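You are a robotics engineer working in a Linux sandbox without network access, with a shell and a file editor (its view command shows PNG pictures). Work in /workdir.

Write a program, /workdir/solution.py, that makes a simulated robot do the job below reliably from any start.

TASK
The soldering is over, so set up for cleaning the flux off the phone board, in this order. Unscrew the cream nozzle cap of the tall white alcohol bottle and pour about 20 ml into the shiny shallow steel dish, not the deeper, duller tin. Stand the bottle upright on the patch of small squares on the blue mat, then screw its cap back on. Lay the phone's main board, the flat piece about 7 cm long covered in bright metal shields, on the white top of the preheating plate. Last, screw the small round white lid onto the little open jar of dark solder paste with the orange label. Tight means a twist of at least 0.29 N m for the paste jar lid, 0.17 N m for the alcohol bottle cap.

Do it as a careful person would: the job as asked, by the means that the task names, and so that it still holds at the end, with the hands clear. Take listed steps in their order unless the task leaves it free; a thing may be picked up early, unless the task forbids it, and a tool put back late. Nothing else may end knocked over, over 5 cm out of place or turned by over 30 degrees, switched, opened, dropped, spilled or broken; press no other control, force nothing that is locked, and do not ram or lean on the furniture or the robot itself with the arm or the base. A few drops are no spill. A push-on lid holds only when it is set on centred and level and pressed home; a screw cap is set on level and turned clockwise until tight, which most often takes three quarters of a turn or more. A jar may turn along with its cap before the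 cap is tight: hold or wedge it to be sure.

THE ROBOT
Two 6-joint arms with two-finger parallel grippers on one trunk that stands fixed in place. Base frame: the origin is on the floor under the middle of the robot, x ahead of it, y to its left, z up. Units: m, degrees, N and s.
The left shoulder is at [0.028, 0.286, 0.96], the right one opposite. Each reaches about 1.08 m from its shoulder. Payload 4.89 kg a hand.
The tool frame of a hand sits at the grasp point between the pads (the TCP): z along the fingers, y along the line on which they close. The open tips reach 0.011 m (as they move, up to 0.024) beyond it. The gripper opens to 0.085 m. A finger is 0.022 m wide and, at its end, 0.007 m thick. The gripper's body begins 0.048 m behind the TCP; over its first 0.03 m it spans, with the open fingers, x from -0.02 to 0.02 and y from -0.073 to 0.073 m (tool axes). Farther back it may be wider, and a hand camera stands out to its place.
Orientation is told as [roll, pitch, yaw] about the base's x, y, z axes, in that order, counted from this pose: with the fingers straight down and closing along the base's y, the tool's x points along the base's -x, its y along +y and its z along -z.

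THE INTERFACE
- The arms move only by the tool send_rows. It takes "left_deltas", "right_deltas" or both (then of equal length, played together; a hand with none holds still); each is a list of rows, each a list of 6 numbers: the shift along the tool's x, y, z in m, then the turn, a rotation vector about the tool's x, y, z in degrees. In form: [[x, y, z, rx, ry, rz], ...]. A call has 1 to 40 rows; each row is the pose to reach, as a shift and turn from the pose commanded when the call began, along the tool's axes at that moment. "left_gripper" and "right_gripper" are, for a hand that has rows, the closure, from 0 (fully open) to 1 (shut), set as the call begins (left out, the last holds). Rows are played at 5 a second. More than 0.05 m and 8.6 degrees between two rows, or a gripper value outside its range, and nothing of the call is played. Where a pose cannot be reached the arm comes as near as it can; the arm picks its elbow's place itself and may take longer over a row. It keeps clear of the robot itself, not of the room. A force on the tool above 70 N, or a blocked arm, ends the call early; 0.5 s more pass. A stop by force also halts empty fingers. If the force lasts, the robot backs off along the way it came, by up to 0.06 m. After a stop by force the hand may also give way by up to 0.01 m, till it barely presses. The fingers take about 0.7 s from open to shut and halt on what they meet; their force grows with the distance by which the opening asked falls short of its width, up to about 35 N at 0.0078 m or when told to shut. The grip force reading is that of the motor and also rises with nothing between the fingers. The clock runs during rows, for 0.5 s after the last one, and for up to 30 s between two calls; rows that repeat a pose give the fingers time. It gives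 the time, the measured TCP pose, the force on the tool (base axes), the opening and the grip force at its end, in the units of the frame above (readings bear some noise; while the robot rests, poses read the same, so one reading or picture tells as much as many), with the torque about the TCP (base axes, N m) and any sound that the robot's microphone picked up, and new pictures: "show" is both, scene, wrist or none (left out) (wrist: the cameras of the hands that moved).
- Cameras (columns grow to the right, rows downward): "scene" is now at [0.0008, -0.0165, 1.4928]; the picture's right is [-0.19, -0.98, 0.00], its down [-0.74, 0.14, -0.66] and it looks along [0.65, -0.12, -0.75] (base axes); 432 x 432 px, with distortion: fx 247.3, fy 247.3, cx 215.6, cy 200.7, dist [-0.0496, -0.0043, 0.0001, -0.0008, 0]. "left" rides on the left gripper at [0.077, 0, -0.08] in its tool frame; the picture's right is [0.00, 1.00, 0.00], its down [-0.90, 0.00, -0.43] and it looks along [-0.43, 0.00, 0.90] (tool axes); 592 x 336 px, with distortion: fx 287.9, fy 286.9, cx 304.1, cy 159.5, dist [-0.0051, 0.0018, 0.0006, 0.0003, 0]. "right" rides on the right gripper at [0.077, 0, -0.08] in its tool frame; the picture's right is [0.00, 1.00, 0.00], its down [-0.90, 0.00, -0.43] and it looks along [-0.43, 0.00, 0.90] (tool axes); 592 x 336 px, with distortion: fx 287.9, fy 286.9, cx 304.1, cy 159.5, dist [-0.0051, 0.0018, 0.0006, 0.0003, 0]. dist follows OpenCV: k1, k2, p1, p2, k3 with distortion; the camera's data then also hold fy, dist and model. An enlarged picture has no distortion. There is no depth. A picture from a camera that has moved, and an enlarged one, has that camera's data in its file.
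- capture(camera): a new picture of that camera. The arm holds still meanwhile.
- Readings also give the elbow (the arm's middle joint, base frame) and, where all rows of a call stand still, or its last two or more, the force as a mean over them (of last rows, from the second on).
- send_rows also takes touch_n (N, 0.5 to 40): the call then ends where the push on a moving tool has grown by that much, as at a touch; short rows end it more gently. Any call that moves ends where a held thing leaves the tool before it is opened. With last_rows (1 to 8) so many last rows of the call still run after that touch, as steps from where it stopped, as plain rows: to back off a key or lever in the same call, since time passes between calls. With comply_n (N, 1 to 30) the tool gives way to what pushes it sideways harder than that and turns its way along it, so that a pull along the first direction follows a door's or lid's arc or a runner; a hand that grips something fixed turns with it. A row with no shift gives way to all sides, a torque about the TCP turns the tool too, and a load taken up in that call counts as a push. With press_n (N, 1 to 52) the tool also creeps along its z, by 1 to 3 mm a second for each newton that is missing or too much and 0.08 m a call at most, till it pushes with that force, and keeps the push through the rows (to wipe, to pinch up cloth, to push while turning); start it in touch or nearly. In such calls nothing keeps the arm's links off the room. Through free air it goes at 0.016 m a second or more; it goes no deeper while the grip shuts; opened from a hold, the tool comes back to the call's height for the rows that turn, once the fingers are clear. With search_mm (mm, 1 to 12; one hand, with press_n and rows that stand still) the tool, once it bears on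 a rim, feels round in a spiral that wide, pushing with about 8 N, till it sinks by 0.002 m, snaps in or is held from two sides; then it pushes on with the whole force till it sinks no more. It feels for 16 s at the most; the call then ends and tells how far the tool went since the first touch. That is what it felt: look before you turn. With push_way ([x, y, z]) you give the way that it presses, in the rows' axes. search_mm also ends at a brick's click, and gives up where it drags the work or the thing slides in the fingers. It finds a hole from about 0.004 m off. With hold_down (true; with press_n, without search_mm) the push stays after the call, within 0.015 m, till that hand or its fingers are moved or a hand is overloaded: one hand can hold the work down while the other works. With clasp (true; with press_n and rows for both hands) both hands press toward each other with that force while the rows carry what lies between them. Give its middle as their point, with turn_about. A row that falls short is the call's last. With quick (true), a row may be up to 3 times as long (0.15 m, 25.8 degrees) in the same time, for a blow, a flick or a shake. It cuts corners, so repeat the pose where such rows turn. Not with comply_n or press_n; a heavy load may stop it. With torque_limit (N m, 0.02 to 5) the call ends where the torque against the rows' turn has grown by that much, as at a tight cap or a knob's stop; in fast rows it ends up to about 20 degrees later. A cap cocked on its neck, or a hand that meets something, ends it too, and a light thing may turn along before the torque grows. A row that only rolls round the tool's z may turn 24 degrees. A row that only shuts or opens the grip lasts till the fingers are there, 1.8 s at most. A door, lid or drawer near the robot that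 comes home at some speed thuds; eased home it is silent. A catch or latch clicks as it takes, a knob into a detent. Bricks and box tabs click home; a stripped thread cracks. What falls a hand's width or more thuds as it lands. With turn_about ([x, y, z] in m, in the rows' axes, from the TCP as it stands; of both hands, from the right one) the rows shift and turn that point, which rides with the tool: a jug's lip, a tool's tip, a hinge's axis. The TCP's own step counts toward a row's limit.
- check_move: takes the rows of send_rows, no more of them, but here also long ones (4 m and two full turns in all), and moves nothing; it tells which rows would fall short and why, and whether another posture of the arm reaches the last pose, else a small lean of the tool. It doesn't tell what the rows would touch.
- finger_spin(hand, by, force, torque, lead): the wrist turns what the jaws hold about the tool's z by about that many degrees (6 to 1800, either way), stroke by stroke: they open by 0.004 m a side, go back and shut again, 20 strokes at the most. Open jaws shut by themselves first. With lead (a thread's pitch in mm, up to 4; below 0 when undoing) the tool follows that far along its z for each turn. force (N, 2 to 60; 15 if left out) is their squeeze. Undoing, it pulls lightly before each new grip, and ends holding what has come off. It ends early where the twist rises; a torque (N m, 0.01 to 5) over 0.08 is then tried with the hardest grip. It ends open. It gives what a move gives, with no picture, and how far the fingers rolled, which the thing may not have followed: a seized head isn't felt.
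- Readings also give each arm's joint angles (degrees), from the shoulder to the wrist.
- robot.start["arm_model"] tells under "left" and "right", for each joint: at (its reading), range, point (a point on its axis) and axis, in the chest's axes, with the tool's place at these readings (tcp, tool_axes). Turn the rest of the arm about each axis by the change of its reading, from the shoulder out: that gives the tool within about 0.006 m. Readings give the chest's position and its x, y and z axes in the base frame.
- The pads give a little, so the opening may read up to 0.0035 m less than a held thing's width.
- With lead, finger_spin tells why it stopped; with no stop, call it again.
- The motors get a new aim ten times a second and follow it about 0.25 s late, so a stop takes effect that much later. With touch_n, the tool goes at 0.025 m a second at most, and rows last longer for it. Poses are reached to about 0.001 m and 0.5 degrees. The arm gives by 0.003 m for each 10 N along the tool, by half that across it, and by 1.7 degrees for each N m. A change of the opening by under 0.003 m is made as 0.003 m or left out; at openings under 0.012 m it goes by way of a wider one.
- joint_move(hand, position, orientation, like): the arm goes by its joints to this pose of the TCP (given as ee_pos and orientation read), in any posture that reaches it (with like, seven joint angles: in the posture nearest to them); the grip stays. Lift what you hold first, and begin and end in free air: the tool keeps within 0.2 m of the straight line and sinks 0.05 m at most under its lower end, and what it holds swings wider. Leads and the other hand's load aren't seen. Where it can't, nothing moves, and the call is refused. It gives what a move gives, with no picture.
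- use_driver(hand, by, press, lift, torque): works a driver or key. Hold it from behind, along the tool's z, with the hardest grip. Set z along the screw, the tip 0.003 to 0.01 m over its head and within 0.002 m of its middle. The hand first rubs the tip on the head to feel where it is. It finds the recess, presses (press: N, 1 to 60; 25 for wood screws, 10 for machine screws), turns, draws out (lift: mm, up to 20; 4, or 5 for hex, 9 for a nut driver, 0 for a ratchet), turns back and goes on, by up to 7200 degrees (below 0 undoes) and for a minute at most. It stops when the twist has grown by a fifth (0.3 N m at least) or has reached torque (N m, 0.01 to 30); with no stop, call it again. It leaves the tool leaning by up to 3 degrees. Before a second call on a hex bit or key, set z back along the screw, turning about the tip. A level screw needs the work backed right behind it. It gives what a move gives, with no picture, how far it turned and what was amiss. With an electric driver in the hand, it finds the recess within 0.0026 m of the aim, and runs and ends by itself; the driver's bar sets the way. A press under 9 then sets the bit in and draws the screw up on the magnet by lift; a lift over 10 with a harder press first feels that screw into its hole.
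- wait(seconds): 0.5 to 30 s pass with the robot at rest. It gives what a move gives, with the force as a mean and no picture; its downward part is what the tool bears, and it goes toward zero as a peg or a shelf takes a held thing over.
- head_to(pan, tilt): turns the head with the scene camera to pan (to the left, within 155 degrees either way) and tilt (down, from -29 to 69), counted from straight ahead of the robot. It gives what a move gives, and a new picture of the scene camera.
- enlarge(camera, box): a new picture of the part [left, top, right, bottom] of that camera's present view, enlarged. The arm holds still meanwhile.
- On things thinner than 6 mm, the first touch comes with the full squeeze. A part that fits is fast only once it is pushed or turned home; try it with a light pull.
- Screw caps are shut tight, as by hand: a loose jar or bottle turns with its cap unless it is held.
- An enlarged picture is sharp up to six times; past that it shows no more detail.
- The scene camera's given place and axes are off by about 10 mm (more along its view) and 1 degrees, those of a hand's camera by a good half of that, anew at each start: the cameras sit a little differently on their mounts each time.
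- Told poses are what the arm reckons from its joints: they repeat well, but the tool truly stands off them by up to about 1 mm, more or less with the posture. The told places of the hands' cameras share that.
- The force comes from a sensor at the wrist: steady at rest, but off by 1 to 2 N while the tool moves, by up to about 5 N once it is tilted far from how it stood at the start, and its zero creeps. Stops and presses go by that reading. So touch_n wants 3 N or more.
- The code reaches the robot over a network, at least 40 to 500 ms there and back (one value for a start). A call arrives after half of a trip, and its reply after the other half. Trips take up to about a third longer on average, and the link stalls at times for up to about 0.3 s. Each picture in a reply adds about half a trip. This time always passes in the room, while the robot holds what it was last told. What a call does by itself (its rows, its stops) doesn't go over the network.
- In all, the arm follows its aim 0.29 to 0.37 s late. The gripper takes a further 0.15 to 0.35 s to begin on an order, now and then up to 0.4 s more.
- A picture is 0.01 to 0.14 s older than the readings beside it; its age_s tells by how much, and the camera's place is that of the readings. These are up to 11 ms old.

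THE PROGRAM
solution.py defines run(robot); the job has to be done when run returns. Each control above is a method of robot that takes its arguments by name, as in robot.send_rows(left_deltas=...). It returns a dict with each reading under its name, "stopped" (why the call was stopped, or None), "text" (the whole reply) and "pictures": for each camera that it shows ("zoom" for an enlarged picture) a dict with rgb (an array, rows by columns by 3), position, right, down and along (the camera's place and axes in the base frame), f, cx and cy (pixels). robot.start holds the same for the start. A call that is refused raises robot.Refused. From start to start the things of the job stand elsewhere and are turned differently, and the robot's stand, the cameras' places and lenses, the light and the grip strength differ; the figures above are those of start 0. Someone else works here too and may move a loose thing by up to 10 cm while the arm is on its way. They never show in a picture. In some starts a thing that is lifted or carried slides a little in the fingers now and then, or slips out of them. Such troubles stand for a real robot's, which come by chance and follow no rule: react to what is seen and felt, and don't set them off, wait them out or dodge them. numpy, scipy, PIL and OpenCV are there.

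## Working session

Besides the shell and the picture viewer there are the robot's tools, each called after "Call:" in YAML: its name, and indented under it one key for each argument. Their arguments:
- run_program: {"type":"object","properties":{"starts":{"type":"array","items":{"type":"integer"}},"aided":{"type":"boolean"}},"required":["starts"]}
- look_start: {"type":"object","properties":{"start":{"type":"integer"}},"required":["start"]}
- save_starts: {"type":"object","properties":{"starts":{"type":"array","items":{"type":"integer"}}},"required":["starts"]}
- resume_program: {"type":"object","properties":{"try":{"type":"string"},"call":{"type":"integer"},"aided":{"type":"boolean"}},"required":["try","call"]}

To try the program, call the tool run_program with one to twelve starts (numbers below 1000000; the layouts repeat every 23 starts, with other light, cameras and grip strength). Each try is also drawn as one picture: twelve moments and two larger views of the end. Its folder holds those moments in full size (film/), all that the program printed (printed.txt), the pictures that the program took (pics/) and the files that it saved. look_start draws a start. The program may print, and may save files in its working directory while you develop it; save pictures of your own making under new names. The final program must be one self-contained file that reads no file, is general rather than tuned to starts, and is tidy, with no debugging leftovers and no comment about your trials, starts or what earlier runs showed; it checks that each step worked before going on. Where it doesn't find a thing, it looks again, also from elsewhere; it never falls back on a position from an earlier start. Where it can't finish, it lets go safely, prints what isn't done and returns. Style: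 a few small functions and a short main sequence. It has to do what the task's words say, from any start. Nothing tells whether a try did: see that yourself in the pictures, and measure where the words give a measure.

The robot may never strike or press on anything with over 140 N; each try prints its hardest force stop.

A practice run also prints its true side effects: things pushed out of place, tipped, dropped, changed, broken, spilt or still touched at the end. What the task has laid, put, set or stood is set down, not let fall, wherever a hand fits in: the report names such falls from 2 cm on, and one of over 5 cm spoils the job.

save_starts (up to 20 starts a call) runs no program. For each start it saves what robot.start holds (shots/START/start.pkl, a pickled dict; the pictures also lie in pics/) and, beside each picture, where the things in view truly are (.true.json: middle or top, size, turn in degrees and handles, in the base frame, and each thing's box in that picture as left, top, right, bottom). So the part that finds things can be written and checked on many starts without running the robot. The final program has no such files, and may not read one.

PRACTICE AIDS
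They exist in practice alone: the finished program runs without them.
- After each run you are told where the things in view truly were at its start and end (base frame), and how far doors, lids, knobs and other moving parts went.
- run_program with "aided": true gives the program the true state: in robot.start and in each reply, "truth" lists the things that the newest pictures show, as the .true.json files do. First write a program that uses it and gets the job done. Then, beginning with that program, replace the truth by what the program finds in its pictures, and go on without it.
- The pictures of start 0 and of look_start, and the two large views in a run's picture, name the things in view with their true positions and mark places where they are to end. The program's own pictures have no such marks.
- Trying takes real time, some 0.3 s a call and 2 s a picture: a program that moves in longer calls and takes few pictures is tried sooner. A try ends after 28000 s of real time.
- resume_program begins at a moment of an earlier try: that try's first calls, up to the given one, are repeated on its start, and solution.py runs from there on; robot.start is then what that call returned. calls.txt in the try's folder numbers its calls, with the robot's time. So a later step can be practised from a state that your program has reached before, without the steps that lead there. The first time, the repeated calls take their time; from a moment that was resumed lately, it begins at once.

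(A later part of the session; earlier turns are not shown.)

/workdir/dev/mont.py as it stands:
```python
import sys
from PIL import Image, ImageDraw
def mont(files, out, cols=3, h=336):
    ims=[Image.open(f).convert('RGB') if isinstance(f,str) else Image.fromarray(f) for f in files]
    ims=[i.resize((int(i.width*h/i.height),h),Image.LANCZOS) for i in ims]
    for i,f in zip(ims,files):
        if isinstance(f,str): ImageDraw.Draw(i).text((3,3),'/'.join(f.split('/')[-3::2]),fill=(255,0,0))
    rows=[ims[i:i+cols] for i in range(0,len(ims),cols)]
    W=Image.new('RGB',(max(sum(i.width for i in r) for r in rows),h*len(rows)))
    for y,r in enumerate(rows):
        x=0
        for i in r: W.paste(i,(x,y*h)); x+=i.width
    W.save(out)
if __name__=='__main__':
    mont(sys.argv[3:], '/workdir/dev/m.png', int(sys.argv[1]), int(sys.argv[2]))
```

Call:
run_program:
  starts: [138,139,140,142,144,148,151,152,153,156]
  aided: true

```text
start 138: the program ran to its end; ended at 461 s after 260 calls; force stops 0; side effects: alcohol bottle/cap tipped; alcohol bottle is still touched; picture: runs/044_start138/film.png
truly, at the start (base frame, m): alcohol bottle middle [0.468, -0.113, 0.803], turned 81.0 degrees; steel dipping dish middle [0.625, -0.109, 0.764], turned -157.0 degrees; mat screw grid top [0.549, 0.074, 0.753], turned -90.0 degrees; phone main board middle [0.57, -0.258, 0.751], turned -22.0 degrees; preheating plate top top [0.805, -0.16, 0.829], turned -90.0 degrees; solder paste jar middle [0.532, 0.082, 0.768], turned -82.0 degrees; scrap shield middle [0.655, -0.274, 0.755], turned 0.0 degrees; scrap tin middle [0.655, -0.26, 0.768], turned -90.0 degrees; scrap shield middle [0.643, -0.253, 0.755], turned -120.0 degrees; scrap shield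 middle [0.667, -0.253, 0.755], turned 120.0 degrees; preheating plate switch middle [0.717, -0.24, 0.775], turned to -0.0 degrees (shut 0.0, open 44.0); plate temperature dial middle [0.72, -0.184, 0.779], turned to 0.0 degrees (shut 0.0, open 270.0); alcohol bottle cap middle [0.468, -0.113, 0.865], turned 81.0 degrees; phone battery middle [0.567, 0.22, 0.76], turned -91.0 degrees; paste jar lid middle [0.52, 0.14, 0.757], turned -90.0 degrees; opened phone middle [0.579, 0.218, 0.757], turned -91.0 degrees
truly, at the end (base frame, m): alcohol bottle middle [0.468, -0.113, 0.83], turned 83.0 degrees; steel dipping dish middle [0.625, -0.109, 0.764], turned -157.0 degrees; mat screw grid top [0.549, 0.074, 0.753], turned -90.0 degrees; phone main board middle [0.57, -0.258, 0.751], turned -22.0 degrees; preheating plate top top [0.805, -0.16, 0.829], turned -90.0 degrees; solder paste jar middle [0.599, 0.11, 0.768], turned -81.0 degrees; alcohol bottle cap middle [0.471, -0.103, 0.76], turned -11.0 degrees; scrap tin middle [0.655, -0.26, 0.768], turned -90.0 degrees; plate temperature dial middle [0.72, -0.184, 0.779], turned to 0.0 degrees (shut 0.0, open 270.0); focus knob middle [0.611, 0.624, 0.965], turned to -0.2 degrees (shut -300.0, open 300.0); paste jar lid middle [0.52, 0.14, 0.757], turned -90.0 degrees; crumpled tissue middle [0.55, 0.39, 0.76]; toothbrush middle [0.475, 0.367, 0.758], turned 129.0 degrees; steel spatula middle [0.558, 0.357, 0.755], turned 128.0 degrees; flux syringe middle [0.512, 0.278, 0.762], turned 118.0 degrees; green film scrap middle [0.587, 0.344, 0.753], turned -90.0 degrees
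truly, parts that move: preheating plate switch turns from 0 (shut) to 44 (open) degrees: -0 at the start, -0 to -0 on the way, -0 at the end; plate temperature dial turns from 0 (shut) to 270 (open) degrees: 0 at the start, 0 to 0 on the way, 0 at the end; focus knob turns from -300 (shut) to 300 (open) degrees: -0.2 at the start, -0.2 to -0.2 on the way, -0.2 at the end; tweezers arm turns from 0 (shut) to 3 (open) degrees: -0 at the start, -0 to -0 on the way, -0 at the end
Stopped: the hand could not get to the cap. Not done: pour, stand bottle, cap bottle, lay board, start lid, hold jar, tighten lid, stand jar
AT 253 ['persist:46', 'pour:735', 'regain:1102', 'regain:666', 'fetch_cap:654', 'approach:554']

start 139: the program ran to its end; ended at 895 s after 471 calls; force stops 0; side effects: paste jar tipped; paste jar was pushed out of place; picture: runs/044_start139/film.png
truly, at the start (base frame, m): alcohol bottle middle [0.499, -0.096, 0.803], turned 145.0 degrees; steel dipping dish middle [0.618, -0.066, 0.764], turned 57.0 degrees; mat screw grid top [0.549, 0.124, 0.753], turned -90.0 degrees; phone main board middle [0.548, -0.175, 0.751], turned -141.0 degrees; preheating plate top top [0.805, -0.11, 0.829], turned -90.0 degrees; solder paste jar middle [0.427, 0.158, 0.769], turned 32.0 degrees; preheating plate switch middle [0.717, -0.19, 0.775], turned to -0.0 degrees (shut 0.0, open 44.0); marker pen cap middle [0.653, 0.272, 0.757], turned -1.0 degrees; vibration motor middle [0.631, 0.307, 0.754], turned -90.0 degrees; scrap tin middle [0.655, -0.21, 0.768], turned -90.0 degrees; purple screwdriver middle [0.671, 0.253, 0.757], turned 2.0 degrees; tweezers arm middle [0.677, 0.261, 0.757], turned to -0.0 degrees (shut 0.0, open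 3.0); phone battery middle [0.567, 0.27, 0.76], turned -91.0 degrees; opened phone middle [0.579, 0.268, 0.757], turned -91.0 degrees; tweezers middle [0.677, 0.268, 0.754], turned -177.0 degrees; proximity sensor middle [0.634, 0.337, 0.754], turned -90.0 degrees
truly, at the end (base frame, m): alcohol bottle middle [0.597, 0.11, 0.806], turned 162.0 degrees; steel dipping dish middle [0.618, -0.066, 0.764], turned 57.0 degrees; mat screw grid top [0.549, 0.124, 0.753], turned -90.0 degrees; phone main board middle [0.802, -0.11, 0.83], turned 91.0 degrees; preheating plate top top [0.805, -0.11, 0.829], turned -90.0 degrees; solder paste jar middle [0.451, 0.163, 0.77], turned -3.0 degrees; flux syringe middle [0.512, 0.328, 0.762], turned 118.0 degrees; crumpled tissue middle [0.55, 0.44, 0.76]; toothbrush middle [0.475, 0.417, 0.758], turned 129.0 degrees; steel spatula middle [0.558, 0.407, 0.755], turned 128.0 degrees; grey screwdriver middle [0.479, 0.343, 0.761], turned 125.0 degrees; charging board middle [0.577, 0.364, 0.754], turned -90.0 degrees; green film scrap middle [0.587, 0.394, 0.753], turned -90.0 degrees; flex cable middle [0.583, 0.339, 0.755], turned -90.0 degrees; dark sim tray middle [0.602, 0.385, 0.756], turned -90.0 degrees; earpiece speaker middle [0.504, 0.298, 0.754], turned -89.0 degrees
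truly, parts that move: preheating plate switch turns from 0 (shut) to 44 (open) degrees: -0 at the start, -0 to -0 on the way, -0 at the end; tweezers arm turns from 0 (shut) to 3 (open) degrees: -0 at the start, -0 to -0 on the way, -0 at the end; plate temperature dial turns from 0 (shut) to 270 (open) degrees: 0 at the start, 0 to 0 on the way, 0 at the end; focus knob turns from -300 (shut) to 300 (open) degrees: -0.2 at the start, -0.2 to -0.2 on the way, -0.2 at the end
Poured about 21 ml.
Tightened the cap to 0.31 N m.
toppled 403 [-149.   68.]; Stopped: the hand could not get to the fallen jar. Not done: hold jar, tighten lid, stand jar
AT 464 ['persist:46', 'hold_jar:1093', 'persist:46', 'retake_jar:921', 'upright_jar:915', 'stand_up:629', 'approach:554']

start 140: the program ran to its end; ended at 443 s after 240 calls; force stops 0; side effects: alcohol bottle/cap tipped; alcohol bottle is still touched; picture: runs/044_start140/film.png
truly, at the start (base frame, m): alcohol bottle middle [0.453, -0.032, 0.803], turned 75.0 degrees; steel dipping dish middle [0.646, -0.078, 0.764], turned 130.0 degrees; mat screw grid top [0.549, 0.124, 0.753], turned -90.0 degrees; phone main board middle [0.575, 0.013, 0.751], turned 175.0 degrees; preheating plate top top [0.805, -0.11, 0.829], turned -90.0 degrees; solder paste jar middle [0.459, 0.108, 0.768], turned 164.0 degrees; preheating plate switch middle [0.717, -0.19, 0.775], turned to -0.0 degrees (shut 0.0, open 44.0); scrap tin middle [0.655, -0.21, 0.768], turned -90.0 degrees; scrap shield middle [0.655, -0.224, 0.755], turned 0.0 degrees; plate temperature dial middle [0.72, -0.134, 0.779], turned to 0.0 degrees (shut 0.0, open 270.0); scrap shield middle [0.643, -0.203, 0.755], turned -120.0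 degrees; scrap shield middle [0.667, -0.203, 0.755], turned 120.0 degrees; preheating plate middle [0.804, -0.11, 0.789], turned -90.0 degrees; alcohol bottle cap middle [0.453, -0.032, 0.865], turned 75.0 degrees; flux syringe cap middle [0.479, 0.31, 0.762], turned 118.0 degrees; flux syringe middle [0.512, 0.328, 0.762], turned 118.0 degrees
truly, at the end (base frame, m): alcohol bottle middle [0.454, -0.033, 0.83], turned 71.0 degrees; steel dipping dish middle [0.646, -0.078, 0.764], turned 130.0 degrees; mat screw grid top [0.549, 0.124, 0.753], turned -90.0 degrees; phone main board middle [0.575, 0.013, 0.751], turned 175.0 degrees; preheating plate top top [0.805, -0.11, 0.829], turned -90.0 degrees; solder paste jar middle [0.459, 0.108, 0.768], turned 164.0 degrees; alcohol bottle cap middle [0.456, -0.029, 0.759], turned 153.0 degrees; paste jar lid middle [0.52, 0.19, 0.757], turned -90.0 degrees; scrap tin middle [0.655, -0.21, 0.768], turned -90.0 degrees; flux syringe middle [0.512, 0.328, 0.762], turned 118.0 degrees; grey screwdriver middle [0.479, 0.343, 0.761], turned 125.0 degrees; toothbrush middle [0.475, 0.417, 0.758], turned 129.0 degrees; crumpled tissue middle [0.55, 0.44, 0.76]; steel spatula middle [0.558, 0.407, 0.755], turned 128.0 degrees; flux syringe cap middle [0.479, 0.31, 0.762], turned 118.0 degrees; charging board middle [0.577, 0.364, 0.754], turned -90.0 degrees
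truly, parts that move: preheating plate switch turns from 0 (shut) to 44 (open) degrees: -0 at the start, -0 to -0 on the way, -0 at the end; plate temperature dial turns from 0 (shut) to 270 (open) degrees: 0 at the start, 0 to 0 on the way, 0 at the end; tweezers arm turns from 0 (shut) to 3 (open) degrees: -0 at the start, -0 to -0 on the way, -0 at the end
Stopped: the hand could not get to the cap. Not done: pour, stand bottle, cap bottle, lay board, start lid, hold jar, tighten lid, stand jar
AT 233 ['persist:46', 'pour:735', 'regain:1102', 'regain:666', 'fetch_cap:654', 'approach:554']

start 142: the program ran to its end; ended at 1269 s after 642 calls; force stops 0; side effects: paste jar tipped; paste jar was pushed out of place; picture: runs/044_start142/film.png
truly, at the start (base frame, m): alcohol bottle middle [0.618, -0.045, 0.803], turned -49.0 degrees; steel dipping dish middle [0.518, -0.038, 0.764], turned -166.0 degrees; mat screw grid top [0.599, 0.124, 0.753], turned -90.0 degrees; phone main board middle [0.607, -0.112, 0.751], turned -17.0 degrees; preheating plate top top [0.855, -0.11, 0.829], turned -90.0 degrees; solder paste jar middle [0.662, 0.127, 0.768], turned 52.0 degrees; scrap tin middle [0.705, -0.21, 0.768], turned -90.0 degrees; scrap shield middle [0.705, -0.224, 0.755], turned 0.0 degrees; scrap shield middle [0.693, -0.203, 0.755], turned -120.0 degrees; paste jar lid middle [0.57, 0.19, 0.757], turned -90.0 degrees; scrap shield middle [0.717, -0.203, 0.755], turned 120.0 degrees; stencil case middle [0.512, 0.25, 0.754], turned -90.0 degrees; plastic pry pick middle [0.545, 0.25, 0.753], turned -90.0 degrees; preheating plate switch middle [0.767, -0.19, 0.775], turned to -0.0 degrees (shut 0.0, open 44.0); flux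 syringe cap middle [0.529, 0.31, 0.762], turned 118.0 degrees; alcohol bottle cap middle [0.618, -0.045, 0.865], turned -49.0 degrees
truly, at the end (base frame, m): alcohol bottle middle [0.542, 0.103, 0.806], turned -36.0 degrees; steel dipping dish middle [0.518, -0.038, 0.764], turned -166.0 degrees; mat screw grid top [0.599, 0.124, 0.753], turned -90.0 degrees; phone main board middle [0.846, -0.11, 0.83], turned 91.0 degrees; preheating plate top top [0.855, -0.11, 0.829], turned -90.0 degrees; solder paste jar middle [0.675, 0.145, 0.77], turned 24.0 degrees; grey screwdriver middle [0.529, 0.343, 0.761], turned 125.0 degrees; toothbrush middle [0.525, 0.417, 0.758], turned 129.0 degrees; flux syringe middle [0.562, 0.328, 0.762], turned 118.0 degrees; flux syringe cap middle [0.529, 0.31, 0.762], turned 118.0 degrees; crumpled tissue middle [0.6, 0.44, 0.76]; earpiece speaker middle [0.554, 0.298, 0.754], turned -89.0 degrees; flex cable middle [0.633, 0.339, 0.755], turned -90.0 degrees; stencil case middle [0.512, 0.25, 0.754], turned -90.0 degrees; plastic pry pick middle [0.545, 0.25, 0.753], turned -90.0 degrees; phone battery middle [0.617, 0.27, 0.76], turned -91.0 degrees
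truly, parts that move: preheating plate switch turns from 0 (shut) to 44 (open) degrees: -0 at the start, -0 to -0 on the way, -0 at the end; plate temperature dial turns from 0 (shut) to 270 (open) degrees: 0 at the start, 0 to 0 on the way, 0 at the end; tweezers arm turns from 0 (shut) to 3 (open) degrees: -0 at the start, -0 to -0 on the way, -0 at the end; focus knob turns from -300 (shut) to 300 (open) degrees: -0.2 at the start, -0.2 to -0.2 on the way, -0.2 at the end
Poured about 19 ml.
Tightened the cap to 0.29 N m.
toppled 439 [129.  -5.]; Stopped: the right hand has no proper hold. Not done: hold jar, tighten lid, stand jar
AT 625 ['persist:47', 'hold_jar:1094', 'hold_jar:954', 'grasp:466', 'check_hold:461', 'check:39']

start 144: the program ran to its end; ended at 442 s after 234 calls; force stops 0; side effects: alcohol bottle/cap tipped; alcohol bottle is still touched; picture: runs/044_start144/film.png
truly, at the start (base frame, m): alcohol bottle middle [0.53, 0.085, 0.803], turned 5.0 degrees; steel dipping dish middle [0.639, 0.078, 0.764], turned -107.0 degrees; mat screw grid top [0.549, 0.174, 0.753], turned -90.0 degrees; phone main board middle [0.589, -0.022, 0.751], turned 110.0 degrees; preheating plate top top [0.805, -0.06, 0.829], turned -90.0 degrees; solder paste jar middle [0.537, 0.187, 0.768], turned -155.0 degrees; alcohol bottle cap middle [0.53, 0.085, 0.865], turned 5.0 degrees; scrap tin middle [0.655, -0.16, 0.768], turned -90.0 degrees; flux syringe middle [0.512, 0.378, 0.762], turned 118.0 degrees; flux syringe cap middle [0.479, 0.36, 0.762], turned 118.0 degrees; scrap shield middle [0.643, -0.153, 0.755], turned -120.0 degrees; grey screwdriver middle [0.479, 0.393, 0.761], turned 125.0 degrees; scrap shield middle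 [0.655, -0.174, 0.755], turned 0.0 degrees; earpiece speaker middle [0.504, 0.348, 0.754], turned -89.0 degrees; phone battery middle [0.567, 0.32, 0.76], turned -91.0 degrees; scrap shield middle [0.667, -0.153, 0.755], turned 120.0 degrees
truly, at the end (base frame, m): alcohol bottle middle [0.53, 0.086, 0.83], turned 5.0 degrees; steel dipping dish middle [0.639, 0.078, 0.764], turned -107.0 degrees; mat screw grid top [0.549, 0.174, 0.753], turned -90.0 degrees; phone main board middle [0.589, -0.022, 0.751], turned 110.0 degrees; preheating plate top top [0.805, -0.06, 0.829], turned -90.0 degrees; solder paste jar middle [0.457, 0.199, 0.768], turned -150.0 degrees; alcohol bottle cap middle [0.528, 0.088, 0.759], turned 160.0 degrees; paste jar lid middle [0.52, 0.24, 0.757], turned -90.0 degrees; marker pen middle [0.653, 0.272, 0.757], turned -1.0 degrees; plastic pry pick middle [0.495, 0.3, 0.753], turned -90.0 degrees; stencil case middle [0.462, 0.3, 0.754], turned -90.0 degrees; opened phone middle [0.579, 0.318, 0.757], turned -91.0 degrees; phone battery middle [0.567, 0.32, 0.76], turned -91.0 degrees; preheating plate cord middle [0.781, 0.106, 0.766]; scrap tin middle [0.655, -0.16, 0.768], turned -90.0 degrees; flux syringe middle [0.512, 0.378, 0.762], turned 118.0 degrees
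truly, parts that move: plate temperature dial turns from 0 (shut) to 270 (open) degrees: 0 at the start, 0 to 0 on the way, 0 at the end; preheating plate switch turns from 0 (shut) to 44 (open) degrees: -0 at the start, -0 to -0 on the way, -0 at the end; tweezers arm turns from 0 (shut) to 3 (open) degrees: -0 at the start, -0 to -0 on the way, -0 at the end
Stopped: the hand could not get to the cap. Not done: pour, stand bottle, cap bottle, lay board, start lid, hold jar, tighten lid, stand jar
AT 227 ['persist:46', 'pour:735', 'regain:1102', 'regain:666', 'fetch_cap:654', 'approach:554']

start 148: the program ran to its end; ended at 439 s after 260 calls; force stops 0; side effects: alcohol bottle/cap tipped; alcohol bottle is still touched; picture: runs/044_start148/film.png
truly, at the start (base frame, m): alcohol bottle middle [0.38, -0.072, 0.803], turned 25.0 degrees; steel dipping dish middle [0.563, -0.102, 0.764], turned -120.0 degrees; mat screw grid top [0.499, 0.074, 0.753], turned -90.0 degrees; phone main board middle [0.514, -0.246, 0.751], turned -146.0 degrees; preheating plate top top [0.755, -0.16, 0.829], turned -90.0 degrees; solder paste jar middle [0.55, 0.094, 0.768], turned -33.0 degrees; preheating plate switch middle [0.667, -0.24, 0.775], turned to -0.0 degrees (shut 0.0, open 44.0); scrap tin middle [0.605, -0.26, 0.768], turned -90.0 degrees; scrap shield middle [0.605, -0.274, 0.755], turned 0.0 degrees; scrap shield middle [0.617, -0.253, 0.755], turned 120.0 degrees; plate temperature dial middle [0.67, -0.184, 0.779], turned to 0.0 degrees (shut 0.0, open 270.0); scrap shield middle [0.593, -0.253, 0.755], turned -120.0 degrees; preheating plate middle [0.754, -0.16, 0.789], turned -90.0 degrees; phone battery middle [0.517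, 0.22, 0.76], turned -91.0 degrees; opened phone middle [0.529, 0.218, 0.757], turned -91.0 degrees; paste jar lid middle [0.47, 0.14, 0.757], turned -90.0 degrees
truly, at the end (base frame, m): alcohol bottle middle [0.381, -0.072, 0.83], turned 26.0 degrees; steel dipping dish middle [0.563, -0.102, 0.764], turned -120.0 degrees; mat screw grid top [0.499, 0.074, 0.753], turned -90.0 degrees; phone main board middle [0.514, -0.246, 0.751], turned -146.0 degrees; preheating plate top top [0.755, -0.16, 0.829], turned -90.0 degrees; solder paste jar middle [0.55, 0.094, 0.768], turned -33.0 degrees; alcohol bottle cap middle [0.384, -0.063, 0.76], turned 137.0 degrees; paste jar lid middle [0.47, 0.14, 0.757], turned -90.0 degrees; focus knob middle [0.561, 0.624, 0.965], turned to -0.2 degrees (shut -300.0, open 300.0); crumpled tissue middle [0.5, 0.39, 0.76]; steel spatula middle [0.508, 0.357, 0.755], turned 128.0 degrees; green film scrap middle [0.537, 0.344, 0.753], turned -90.0 degrees; front camera middle [0.567, 0.353, 0.755], turned -91.0 degrees; dark sim tray middle [0.552, 0.335, 0.756], turned -90.0 degrees; stencil case middle [0.412, 0.2, 0.754], turned -90.0 degrees; charging socket middle [0.567, 0.417, 0.754], turned -90.0 degrees
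truly, parts that move: preheating plate switch turns from 0 (shut) to 44 (open) degrees: -0 at the start, -0 to -0 on the way, -0 at the end; plate temperature dial turns from 0 (shut) to 270 (open) degrees: 0 at the start, 0 to 0 on the way, 0 at the end; focus knob turns from -300 (shut) to 300 (open) degrees: -0.2 at the start, -0.2 to -0.2 on the way, -0.2 at the end; tweezers arm turns from 0 (shut) to 3 (open) degrees: -0 at the start, -0 to -0 on the way, -0 at the end
Stopped: the hand could not get to the cap. Not done: pour, stand bottle, cap bottle, lay board, start lid, hold jar, tighten lid, stand jar
AT 253 ['persist:46', 'pour:735', 'regain:1102', 'regain:666', 'fetch_cap:654', 'approach:554']

start 151: the program ran to its end; ended at 372 s after 209 calls; force stops 0; side effects: alcohol bottle/cap tipped; picture: runs/044_start151/film.png
truly, at the start (base frame, m): alcohol bottle middle [0.527, -0.062, 0.803], turned -173.0 degrees; steel dipping dish middle [0.693, -0.05, 0.764], turned -1.0 degrees; mat screw grid top [0.599, 0.174, 0.753], turned -90.0 degrees; phone main board middle [0.53, 0.013, 0.751], turned -113.0 degrees; preheating plate top top [0.855, -0.06, 0.829], turned -90.0 degrees; solder paste jar middle [0.588, 0.149, 0.768], turned -17.0 degrees; alcohol bottle cap middle [0.527, -0.062, 0.865], turned -173.0 degrees; phone battery middle [0.617, 0.32, 0.76], turned -91.0 degrees; opened phone middle [0.629, 0.318, 0.757], turned -91.0 degrees; flux syringe middle [0.562, 0.378, 0.762], turned 118.0 degrees; flux syringe cap middle [0.529, 0.36, 0.762], turned 118.0 degrees; earpiece speaker middle [0.554, 0.348, 0.754], turned -89.0 degrees; plastic pry pick middle [0.545, 0.3, 0.753], turned -90.0 degrees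; paste jar lid middle [0.57, 0.24, 0.757], turned -90.0 degrees; grey screwdriver middle [0.529, 0.393, 0.761], turned 125.0 degrees; flex cable middle [0.633, 0.389, 0.755], turned -90.0 degrees
truly, at the end (base frame, m): alcohol bottle middle [0.527, -0.062, 0.803], turned -173.0 degrees; steel dipping dish middle [0.693, -0.05, 0.764], turned -1.0 degrees; mat screw grid top [0.599, 0.174, 0.753], turned -90.0 degrees; phone main board middle [0.53, 0.013, 0.751], turned -113.0 degrees; preheating plate top top [0.855, -0.06, 0.829], turned -90.0 degrees; solder paste jar middle [0.587, 0.15, 0.768], turned -15.0 degrees; grey screwdriver middle [0.529, 0.393, 0.761], turned 125.0 degrees; flux syringe middle [0.562, 0.378, 0.762], turned 118.0 degrees; toothbrush middle [0.525, 0.467, 0.758], turned 129.0 degrees; stencil case middle [0.512, 0.3, 0.754], turned -90.0 degrees; plastic pry pick middle [0.545, 0.3, 0.753], turned -90.0 degrees; phone battery middle [0.617, 0.32, 0.76], turned -91.0 degrees; flex cable middle [0.633, 0.389, 0.755], turned -90.0 degrees; opened phone middle [0.629, 0.318, 0.757], turned -91.0 degrees; crumpled tissue middle [0.6, 0.49, 0.76]; paste jar lid middle [0.57, 0.24, 0.757], turned -90.0 degrees
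truly, parts that move: plate temperature dial turns from 0 (shut) to 270 (open) degrees: 0 at the start, 0 to 0 on the way, 0 at the end; preheating plate switch turns from 0 (shut) to 44 (open) degrees: -0 at the start, -0 to -0 on the way, -0 at the end; tweezers arm turns from 0 (shut) to 3 (open) degrees: -0 at the start, -0 to -0 on the way, -0 at the end
Poured about 20 ml.
Stopped: the jar is not to be seen. Not done: stand bottle, cap bottle, lay board, start lid, hold jar, tighten lid, stand jar
AT 188 ['persist:46', 'stand_bottle:757', 'find:531', 'check:39']

start 152: the program ran to its end; ended at 758 s after 444 calls; force stops 0; side effects: paste jar was pushed out of place; paste jar/cap is still touched; picture: runs/044_start152/film.png
truly, at the start (base frame, m): alcohol bottle middle [0.382, -0.08, 0.803], turned 175.0 degrees; steel dipping dish middle [0.499, -0.215, 0.764], turned 19.0 degrees; mat screw grid top [0.499, 0.124, 0.753], turned -90.0 degrees; phone main board middle [0.491, -0.118, 0.751], turned -42.0 degrees; preheating plate top top [0.755, -0.11, 0.829], turned -90.0 degrees; solder paste jar middle [0.555, 0.186, 0.768], turned 95.0 degrees; scrap tin middle [0.605, -0.21, 0.768], turned -90.0 degrees; scrap shield middle [0.605, -0.224, 0.755], turned 0.0 degrees; preheating plate switch middle [0.667, -0.19, 0.775], turned to -0.0 degrees (shut 0.0, open 44.0); scrap shield middle [0.617, -0.203, 0.755], turned 120.0 degrees; scrap shield middle [0.593, -0.203, 0.755], turned -120.0 degrees; paste jar lid middle [0.47, 0.19, 0.757], turned -90.0 degrees; marker pen middle [0.603, 0.222, 0.757], turned -1.0 degrees; phone battery middle [0.517, 0.27, 0.76], turned -91.0 degrees; opened phone middle [0.529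, 0.268, 0.757], turned -91.0 degrees; plate temperature dial middle [0.67, -0.134, 0.779], turned to 0.0 degrees (shut 0.0, open 270.0)
truly, at the end (base frame, m): alcohol bottle middle [0.51, 0.102, 0.806], turned 167.0 degrees; steel dipping dish middle [0.499, -0.215, 0.764], turned 19.0 degrees; mat screw grid top [0.499, 0.124, 0.753], turned -90.0 degrees; phone main board middle [0.754, -0.111, 0.83], turned 90.0 degrees; preheating plate top top [0.755, -0.11, 0.829], turned -90.0 degrees; solder paste jar middle [0.4, 0.155, 0.859], turned 73.0 degrees; paste jar lid middle [0.4, 0.154, 0.874], turned 96.0 degrees; alcohol bottle cap middle [0.51, 0.102, 0.868], turned 172.0 degrees; stencil case middle [0.412, 0.25, 0.754], turned -90.0 degrees; plastic pry pick middle [0.445, 0.25, 0.753], turned -90.0 degrees; earpiece speaker middle [0.453, 0.298, 0.754], turned -88.0 degrees; phone battery middle [0.517, 0.27, 0.76], turned -91.0 degrees; grey screwdriver middle [0.429, 0.343, 0.761], turned 125.0 degrees; opened phone middle [0.528, 0.268, 0.757], turned -91.0 degrees; flux syringe middle [0.462, 0.328, 0.762], turned 118.0 degrees; marker pen middle [0.601, 0.222, 0.757], turned -1.0 degrees
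truly, parts that move: preheating plate switch turns from 0 (shut) to 44 (open) degrees: -0 at the start, -0 to -0 on the way, -0 at the end; plate temperature dial turns from 0 (shut) to 270 (open) degrees: 0 at the start, 0 to 0 on the way, 0 at the end; tweezers arm turns from 0 (shut) to 3 (open) degrees: -0 at the start, -0 to -0 on the way, -0 at the end; focus knob turns from -300 (shut) to 300 (open) degrees: -0.2 at the start, -0.2 to -0.2 on the way, -0.2 at the end
Poured about 19 ml.
Tightened the cap to 0.31 N m.
toppled 395 [72. 82.]; Stopped: the left arm fell short. Not done: hold jar, tighten lid, stand jar
AT 439 ['persist:46', 'hold_jar:1093', 'persist:46', 'retake_jar:921', 'upright_jar:915', 'stand_up:633', 'travel:425', 'move:414', '<genexpr>:414', 'follow:405', 'play:361', 'check:39']

start 153: the program ran to its end; ended at 1474 s after 707 calls; force stops 0; side effects: none; picture: runs/044_start153/film.png
truly, at the start (base frame, m): alcohol bottle middle [0.578, -0.015, 0.803], turned -161.0 degrees; steel dipping dish middle [0.663, -0.046, 0.764], turned 110.0 degrees; mat screw grid top [0.549, 0.174, 0.753], turned -90.0 degrees; phone main board middle [0.435, 0.076, 0.751], turned -170.0 degrees; preheating plate top top [0.805, -0.06, 0.829], turned -90.0 degrees; solder paste jar middle [0.542, 0.167, 0.768], turned 31.0 degrees; alcohol bottle cap middle [0.578, -0.015, 0.865], turned -161.0 degrees; phone battery middle [0.567, 0.32, 0.76], turned -91.0 degrees; opened phone middle [0.579, 0.318, 0.757], turned -91.0 degrees; flux syringe middle [0.512, 0.378, 0.762], turned 118.0 degrees; paste jar lid middle [0.52, 0.24, 0.757], turned -90.0 degrees; scrap tin middle [0.655, -0.16, 0.768], turned -90.0 degrees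; plastic pry pick middle [0.495, 0.3, 0.753], turned -90.0 degrees; flux syringe cap middle [0.479, 0.36, 0.762], turned 118.0 degrees; earpiece speaker middle [0.504, 0.348, 0.754], turned -89.0 degrees; scrap shield middle [0.643, -0.153, 0.755], turned -120.0 degrees
truly, at the end (base frame, m): alcohol bottle middle [0.607, 0.158, 0.806], turned -145.0 degrees; steel dipping dish middle [0.663, -0.046, 0.764], turned 110.0 degrees; mat screw grid top [0.549, 0.174, 0.753], turned -90.0 degrees; phone main board middle [0.803, -0.059, 0.83], turned 90.0 degrees; preheating plate top top [0.805, -0.06, 0.829], turned -90.0 degrees; solder paste jar middle [0.543, 0.167, 0.768], turned -93.0 degrees; flux syringe middle [0.512, 0.378, 0.762], turned 118.0 degrees; flux syringe cap middle [0.479, 0.36, 0.762], turned 118.0 degrees; grey screwdriver middle [0.479, 0.393, 0.761], turned 125.0 degrees; earpiece speaker middle [0.504, 0.348, 0.754], turned -89.0 degrees; phone battery middle [0.567, 0.32, 0.76], turned -91.0 degrees; flex cable middle [0.583, 0.389, 0.755], turned -90.0 degrees; charging board middle [0.577, 0.414, 0.754], turned -90.0 degrees; alcohol bottle cap middle [0.607, 0.158, 0.868], turned -21.0 degrees; opened phone middle [0.579, 0.318, 0.757], turned -91.0 degrees; plastic pry pick middle [0.495, 0.3, 0.753], turned -90.0 degrees
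truly, parts that move: plate temperature dial turns from 0 (shut) to 270 (open) degrees: 0 at the start, 0 to 0 on the way, 0 at the end; preheating plate switch turns from 0 (shut) to 44 (open) degrees: -0 at the start, -0 to -0 on the way, -0 at the end; tweezers arm turns from 0 (shut) to 3 (open) degrees: -0 at the start, -0 to -0 on the way, -0 at the end
Poured about 20 ml.
Tightened the cap to 0.28 N m.
toppled 422 [-84.  23.]; toppled 512 [-82.  33.]; Tightened the lid to 0.51 N m.
toppled 634 [-83.  -9.]; The bench is set up.

start 156: the program ran to its end; ended at 199 s after 111 calls; force stops 0; side effects: none; picture: runs/044_start156/film.png
truly, at the start (base frame, m): alcohol bottle middle [0.405, -0.159, 0.803], turned -44.0 degrees; steel dipping dish middle [0.568, -0.058, 0.764], turned 68.0 degrees; mat screw grid top [0.499, 0.124, 0.753], turned -90.0 degrees; phone main board middle [0.476, -0.023, 0.751], turned 20.0 degrees; preheating plate top top [0.755, -0.11, 0.829], turned -90.0 degrees; solder paste jar middle [0.543, 0.184, 0.768], turned -131.0 degrees; paste jar lid middle [0.47, 0.19, 0.757], turned -90.0 degrees; phone battery middle [0.517, 0.27, 0.76], turned -91.0 degrees; marker pen middle [0.603, 0.222, 0.757], turned -1.0 degrees; opened phone middle [0.529, 0.268, 0.757], turned -91.0 degrees; plastic pry pick middle [0.445, 0.25, 0.753], turned -90.0 degrees; marker pen cap middle [0.603, 0.272, 0.757], turned -1.0 degrees; purple screwdriver middle [0.621, 0.253, 0.757], turned 2.0 degrees; tweezers arm middle [0.627, 0.261, 0.757], turned to -0.0 degrees (shut 0.0, open 3.0); tweezers middle [0.627, 0.268, 0.754], turned -177.0 degrees; vibration motor middle [0.581, 0.307, 0.754], turned -90.0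 degrees
truly, at the end (base frame, m): alcohol bottle middle [0.416, -0.164, 0.803], turned -27.0 degrees; steel dipping dish middle [0.568, -0.058, 0.764], turned 68.0 degrees; mat screw grid top [0.499, 0.124, 0.753], turned -90.0 degrees; phone main board middle [0.476, -0.023, 0.751], turned 20.0 degrees; preheating plate top top [0.755, -0.11, 0.829], turned -90.0 degrees; solder paste jar middle [0.543, 0.184, 0.768], turned -131.0 degrees; crumpled tissue middle [0.5, 0.44, 0.76]; flux syringe middle [0.462, 0.328, 0.762], turned 118.0 degrees; flex cable middle [0.533, 0.339, 0.755], turned -90.0 degrees; alcohol bottle cap middle [0.416, -0.164, 0.868], turned 28.0 degrees; toothbrush middle [0.425, 0.417, 0.758], turned 129.0 degrees; phone battery middle [0.517, 0.27, 0.76], turned -91.0 degrees; grey screwdriver middle [0.429, 0.343, 0.761], turned 125.0 degrees; focus knob middle [0.561, 0.674, 0.965], turned to -0.2 degrees (shut -300.0, open 300.0); opened phone middle [0.529, 0.268, 0.757], turned -91.0 degrees; steel pry card middle [0.596, 0.485, 0.753], turned -89.0 degrees
truly, parts that move: tweezers arm turns from 0 (shut) to 3 (open) degrees: -0 at the start, -0 to -0 on the way, -0 at the end; plate temperature dial turns from 0 (shut) to 270 (open) degrees: 0 at the start, 0 to 0 on the way, 0 at the end; preheating plate switch turns from 0 (shut) to 44 (open) degrees: -0 at the start, -0 to -0 on the way, -0 at the end; focus knob turns from -300 (shut) to 300 (open) degrees: -0.2 at the start, -0.2 to -0.2 on the way, -0.2 at the end
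Stopped: the left arm fell short. Not done: unscrew cap, pour, stand bottle, cap bottle, lay board, start lid, hold jar, tighten lid, stand jar
AT 100 ['persist:46', 'unscrew_cap:613', 'unscrew:567', 'move:414', '<genexpr>:414', 'follow:405', 'play:361', 'check:39']
```

```bash
cd /workdir/dev; cp sol_039.py ../solution.py; python L.py 044_start156 34 104 | cut -c1-150 | grep -v " look "
```

```text
044_start156
34 t33 look_round:991 r [620.2 -39.8 1040.1] [ 0.2 -19.7 -0.3] F[0.1 1.5 -0.6] Tz -0.08 w85.3/0.0 
35 t34 look_round:991 r [620.2 -39.8 1040.3] [ 0.1 -19.9 -0.3] F[0.4 1.4 -0.6] Tz -0.07 w85.3/0.1 
37 t36 look_round:991 r [640. -160.1 1040.4] [ 0.1 -20. -0.2] F[0.1 1.6 -0.7] Tz -0.09 w85.3/0.1 
38 t37 look_round:991 r [639.9 -160. 1040.4] [-0.1 -20. -0.1] F[0.2 1.9 -0.6] Tz -0.09 w85.3/0.1 
39 mount [-0.3 0.4 -4.4 2.2 0. -3.]
39 white [170.1 166. 163.3]
39 ? bottle span 0.2 err [-0.4 -0.3] turn 0 score 0.92 cpu 0.9
39 ? dish span 0.2 err [-2.1 -0.2] turn 0 score 0.91 cpu 0.8
39 ? board span 0.2 err [-0.5 0.2] turn 19 score 0.81 cpu 15.5
39 ? plate span 0.2 err [-4.9 -0.7] turn 0 score 0.71 cpu 0.6
40 t57 look_round:991 r [519.5 -379.5 1040.] [0.1 -0.2 -0.1] F[0.1 0.1 0.] Tz -0.01 w85.3/0.1 
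41 t59 take_bottle:601 r [519.6 -379.6 1040.] [0.1 -0.1 -0.1] F[0. 0.1 -0.2] Tz 0.0 w65.2/0.0 {right: 0.24} 
42 t62 take_bottle:602 r [420.5 -258.1 1040.4] [ 0.6 66.1 -80.6] F[0.4 1.3 0.8] Tz 0.07 w65.2/0.1 
43 t68 take_bottle:602 r [420.6 -257.7 919.6] [ 0.6 66.1 -80.6] F[0.6 1.3 0.3] Tz 0.09 w65.2/0.0 {tn: 10} 
44 ? bottle span 0.012 err [-0. 1.3] turn 0 score 0.86 cpu 0.0
45 t72 take_bottle:602 r [416.1 -226.6 840.] [ 0.5 66.1 -80.6] F[0.5 1.3 0.7] Tz 0.07 w65.2/0.0 {tn: 10} 
46 ? bottle span 0.008 err [-0.7 1.7] turn 0 score 0.81 cpu 0.0
47 t76 take_bottle:602 r [405.4 -164.9 806.] [ 0.6 66. -80.5] F[0.9 1.4 0.6] Tz 0.12 w65.2/0.1 {tn: 10} 
48 ? bottle span 0.008 err [-0.4 0.5] turn 0 score 0.80 cpu 0.0
49 t77 take_bottle:602 r [405.3 -166.1 806.] [ 0.5 66. -80.6] F[1. 1.6 1.] Tz 0.14 w65.2/0.0 
50 t78 take_bottle:604 r [406.6 -165.8 805.9] [ 0.6 66. -80.5] F[0.4 1.4 0.5] Tz 0.03 w38.9/36.7 {right: 0.69} 
51 t80 unscrew_cap:610 l [520. 379.6 1040.] [0. -0.1 -0.2] F[0. 0.1 -0.2] Tz -0.01 w36.7/0.1 {left: 0.57} 
52 t84 unscrew_cap:611 l [404.2 -159.2 1039.6] [ 0.1 0.2 -125.8] F[-0.4 0. -0.3] Tz -0.01 w36.7/0.1 
53 t88 unscrew_cap:611 l [404.2 -158.3 969.8] [ 0.2 0. -125.8] F[-0.2 -0.4 0.1] Tz 0.0 w36.7/0.0 {tn: 10} 
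54 ? bottle span 0.012 err [-0.9 0.9] turn 0 score 0.91 cpu 0.0
55 t90 unscrew_cap:611 l [405.1 -158.3 914.5] [ 0.2 0. -125.8] F[0.2 -0.5 0.] Tz 0.0 w36.7/0.1 {tn: 10} 
56 ? bottle span 0.008 err [0.9 0.4] turn 0 score 0.68 cpu 0.0
57 t93 unscrew_cap:611 l [406.8 -158.7 869.6] [ 0.1 0. -125.8] F[-0.1 -0.2 0.] Tz 0.0 w36.7/0.0 {tn: 10} 
58 ? bottle span 0.008 err [0.9 0.6] turn 0 score 0.55 cpu 0.0
59 t94 unscrew_cap:611 l [406.8 -158.8 869.7] [ 0.2 0. -125.8] F[-0.2 -0.4 0.1] Tz 0.0 w36.7/0.1 
60 t95 unscrew_cap:613 l [406. -158.8 869.8] [ 0. 0. -125.8] F[-2.6 0.3 0.5] Tz 0.0 w24.5/36.7 {left: 0.85} 
61 t99 unscrew_cap:613 l [405.7 -159.1 871.3] [-0.2 0.5 -36.1] F[-5.6 -0.3 2.3] Tz -0.04 w24.5/37.2 
62 t101 unscrew_cap:613 l [405.9 -159. 871.7] [-0.3 0.5 -36.1] F[-2.8 -0.1 -0.8] Tz -0.03 w24.5/36.8 {tn: 4} STOP 5 (left
63 t102 unscrew_cap:613 r [406.3 -166.5 806.7] [-0.6 66.1 -81.7] F[6.6 1.8 0.4] Tz 0.07 w38.9/36.8 
64 t103 unscrew_cap:613 l [405.7 -158.8 871.4] [-0.3 0.4 -36.2] F[-7.7 -2.2 1.9] Tz -0.03 w24.5/36.7 
65 t106 unscrew_cap:613 l [404.2 -159. 870.9] [-0.3 0.4 -36.2] F[-0.1 0.2 0.2] Tz 0.0 w33.1/0.1 {left: 0.61} 
66 t109 unscrew_cap:613 l [407.6 -157.6 870.5] [ 0.5 0.7 -125.9] F[-0.1 -0.4 -0.1] Tz -0.01 w33.1/0.0 
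67 t110 unscrew_cap:613 l [407.2 -157.2 870.6] [ 0.2 0.7 -125.9] F[-2.3 1.7 0.3] Tz -0.01 w24.8/36.8 {left: 0.85} 
68 t114 unscrew_cap:613 l [404.4 -157.8 871.8] [ 0. 0.8 -35.8] F[-9.4 0.2 1.1] Tz -0.05 w24.8/37.0 
69 t116 unscrew_cap:613 l [404.3 -158. 872.3] [ 0.1 0.8 -35.8] F[-0.7 0.1 -0.7] Tz -0.02 w24.8/36.9 {tn: 4} STOP 6 (left
70 t117 unscrew_cap:613 r [406.9 -166.3 806.5] [-0.5 66.2 -81.3] F[4. 1.2 1.4] Tz 0.02 w38.9/37.0 
71 t118 unscrew_cap:613 l [404.6 -158.4 871.5] [ 0. 1.1 -35.8] F[-7.4 2. 0.9] Tz 0.0 w24.8/36.6 
72 t120 unscrew_cap:613 l [402.6 -157.8 871.3] [ 0.1 1.1 -35.8] F[0.1 0. -0.2] Tz 0.0 w33.5/0.1 {left: 0.61} 
73 t124 unscrew_cap:613 l [406.9 -158. 871.4] [ 0. 0.4 -125.8] F[-0.1 -0.2 0.2] Tz 0.0 w33.5/0.0 
74 t125 unscrew_cap:613 l [406.5 -158.3 871.5] [ -0.1 0.8 -125.8] F[-1.4 1.9 0.3] Tz -0.01 w24.5/36.6 {left: 0.85} 
75 t129 unscrew_cap:613 l [405.3 -158.3 872.4] [-0.3 1.1 -36.] F[-5.8 0.8 0.7] Tz -0.03 w24.5/36.7 
76 t130 unscrew_cap:613 l [405.5 -158.7 873.2] [-0.3 1.1 -35.9] F[-2.5 0.3 -0.5] Tz -0.03 w24.5/36.6 {tn: 4} STOP 5 (left
77 t131 unscrew_cap:613 r [407.4 -166.7 806.3] [-1. 66.2 -81.9] F[7.1 2.8 2.] Tz 0.08 w38.9/37.2 
78 t132 unscrew_cap:613 l [405.4 -158.9 872.5] [-0.3 1.1 -36.] F[-9.3 0.5 1.] Tz -0.04 w24.5/36.2 
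79 t134 unscrew_cap:613 l [404.9 -158.6 872.4] [-0.2 1.1 -36.] F[-0.5 -0.2 0.] Tz -0.01 w33.1/0.0 {left: 0.61} 
80 t138 unscrew_cap:613 l [408.3 -158. 872.4] [ 0.3 1.2 -126.] F[0.3 0. 0.1] Tz -0.02 w33.1/0.0 
81 t139 unscrew_cap:613 l [407.5 -157.2 872.7] [ 0. 1.2 -126.1] F[-2.1 1.9 1.5] Tz -0.03 w24.8/37.2 {left: 0.85} 
82 t143 unscrew_cap:613 l [404.7 -158.6 872.7] [ 0.2 1.4 -36.1] F[-8.7 1.3 1.6] Tz -0.02 w24.8/36.9 
83 t145 unscrew_cap:613 l [405.7 -158. 875.5] [ 0.1 0.8 -36.1] F[-2.8 0.3 0.5] Tz -0.01 w24.8/36.7 {tn: 4} STOP 6 (left
84 t146 unscrew_cap:613 r [407.8 -166.6 806.1] [-0.9 66.2 -81.7] F[7.9 1. 0.6] Tz 0.08 w38.9/36.5 
85 t146 unscrew_cap:613 l [406.1 -158.5 872.9] [ 0. 1.2 -36.1] F[-9.1 1.4 3.1] Tz -0.03 w24.5/37.0 
86 t149 unscrew_cap:613 l [403.7 -158.2 872.4] [-0.1 1.6 -36.2] F[-0.1 -0.1 0.2] Tz -0.01 w33.5/0.1 {left: 0.61} 
87 t152 unscrew_cap:613 l [409.6 -158.1 872.2] [ -0.2 0.9 -125.9] F[-0.3 -0.4 0.2] Tz -0.02 w33.5/0.1 
88 t154 unscrew_cap:613 l [408.9 -157.7 872.4] [ -0.3 0.9 -126.] F[-2.4 1.4 0.2] Tz -0.01 w24.1/37.2 {left: 0.85} 
89 t158 unscrew_cap:613 l [405.6 -158.5 872.3] [ 0.1 1.1 -36.2] F[-9.7 2. 0.3] Tz -0.02 w24.1/36.7 
90 t160 unscrew_cap:613 l [407.1 -158.6 875.3] [ 0. 1.3 -36.2] F[-2.9 -0.1 0.3] Tz 0.0 w24.1/36.4 {tn: 4} STOP 6 (left
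91 t160 unscrew_cap:613 r [407.8 -167.2 806.1] [-1.4 66.3 -82.4] F[9.6 -0.1 0.8] Tz 0.1 w38.9/36.8 
92 t161 unscrew_cap:613 l [406.4 -158.9 874.] [-0.2 1.1 -35.9] F[-8.7 0.8 2.1] Tz -0.04 w24.1/36.4 
93 t164 unscrew_cap:613 l [404.6 -158.5 873.7] [-0.4 1.4 -36.] F[0. 0.1 0.2] Tz 0.0 w33.1/0.1 {left: 0.61} 
94 t167 unscrew_cap:613 l [408.8 -158. 873.5] [ 0.5 1.1 -125.6] F[-0.1 -0.1 0.] Tz -0.01 w33.1/0.1 
95 t168 unscrew_cap:613 l [408.5 -157.7 873.5] [ 0.3 1.4 -125.6] F[-2.6 2.5 0.8] Tz -0.02 w24.5/36.6 {left: 0.85} 
96 t172 unscrew_cap:613 l [401.4 -158.4 873.9] [-0.5 1.9 -36.8] F[-21.6 1.3 4.3] Tz -0.52 w22.3/32.9 
97 t174 unscrew_cap:613 l [401.3 -158.3 874.1] [-0.4 2. -36.9] F[-0.4 -0.1 -0.8] Tz -0.12 w22.3/32.6 {tn: 4} STOP 5 (left
98 t175 unscrew_cap:613 r [408.7 -167.3 806.6] [-1.9 66.2 -82.7] F[10.6 -0.7 1.] Tz 0.28 w38.2/36.7 
99 t176 unscrew_cap:613 l [400.6 -158. 874.2] [-0.4 2.6 -37.4] F[-17.8 2.2 3.3] Tz -0.29 w22.3/32.8 
100 t177 unscrew_cap:613 l [400.7 -158. 874.2] [-0.4 2.6 -37.3] F[-17.8 2.1 3.2] Tz -0.3 w22.3/32.9 {seconds: 1} 
101 t178 let_go:1060 r [410.8 -167.7 806.7] [-2.9 66.2 -83.7] F[1.7 2. 1.5] Tz 0.15 w38.2/36.5 {tn: 4} STOP 4 (righ
102 t179 let_go:1060 l [403.5 -158.6 874.4] [-0.4 2.7 -37.4] F[-9.6 0.3 1.3] Tz -0.21 w22.3/32.0 
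103 t182 let_go:1060 r [415.1 -168.3 806.9] [-3.6 66.3 -84.2] F[0.6 1.8 1.] Tz 0.11 w60.8/0.0 {right: 0.29} 
104 t184 let_go:1060 r [423. -245. 841.2] [ 0.4 66.3 -80.8] F[0.7 1.7 0.6] Tz 0.11 w60.8/0.1 
```

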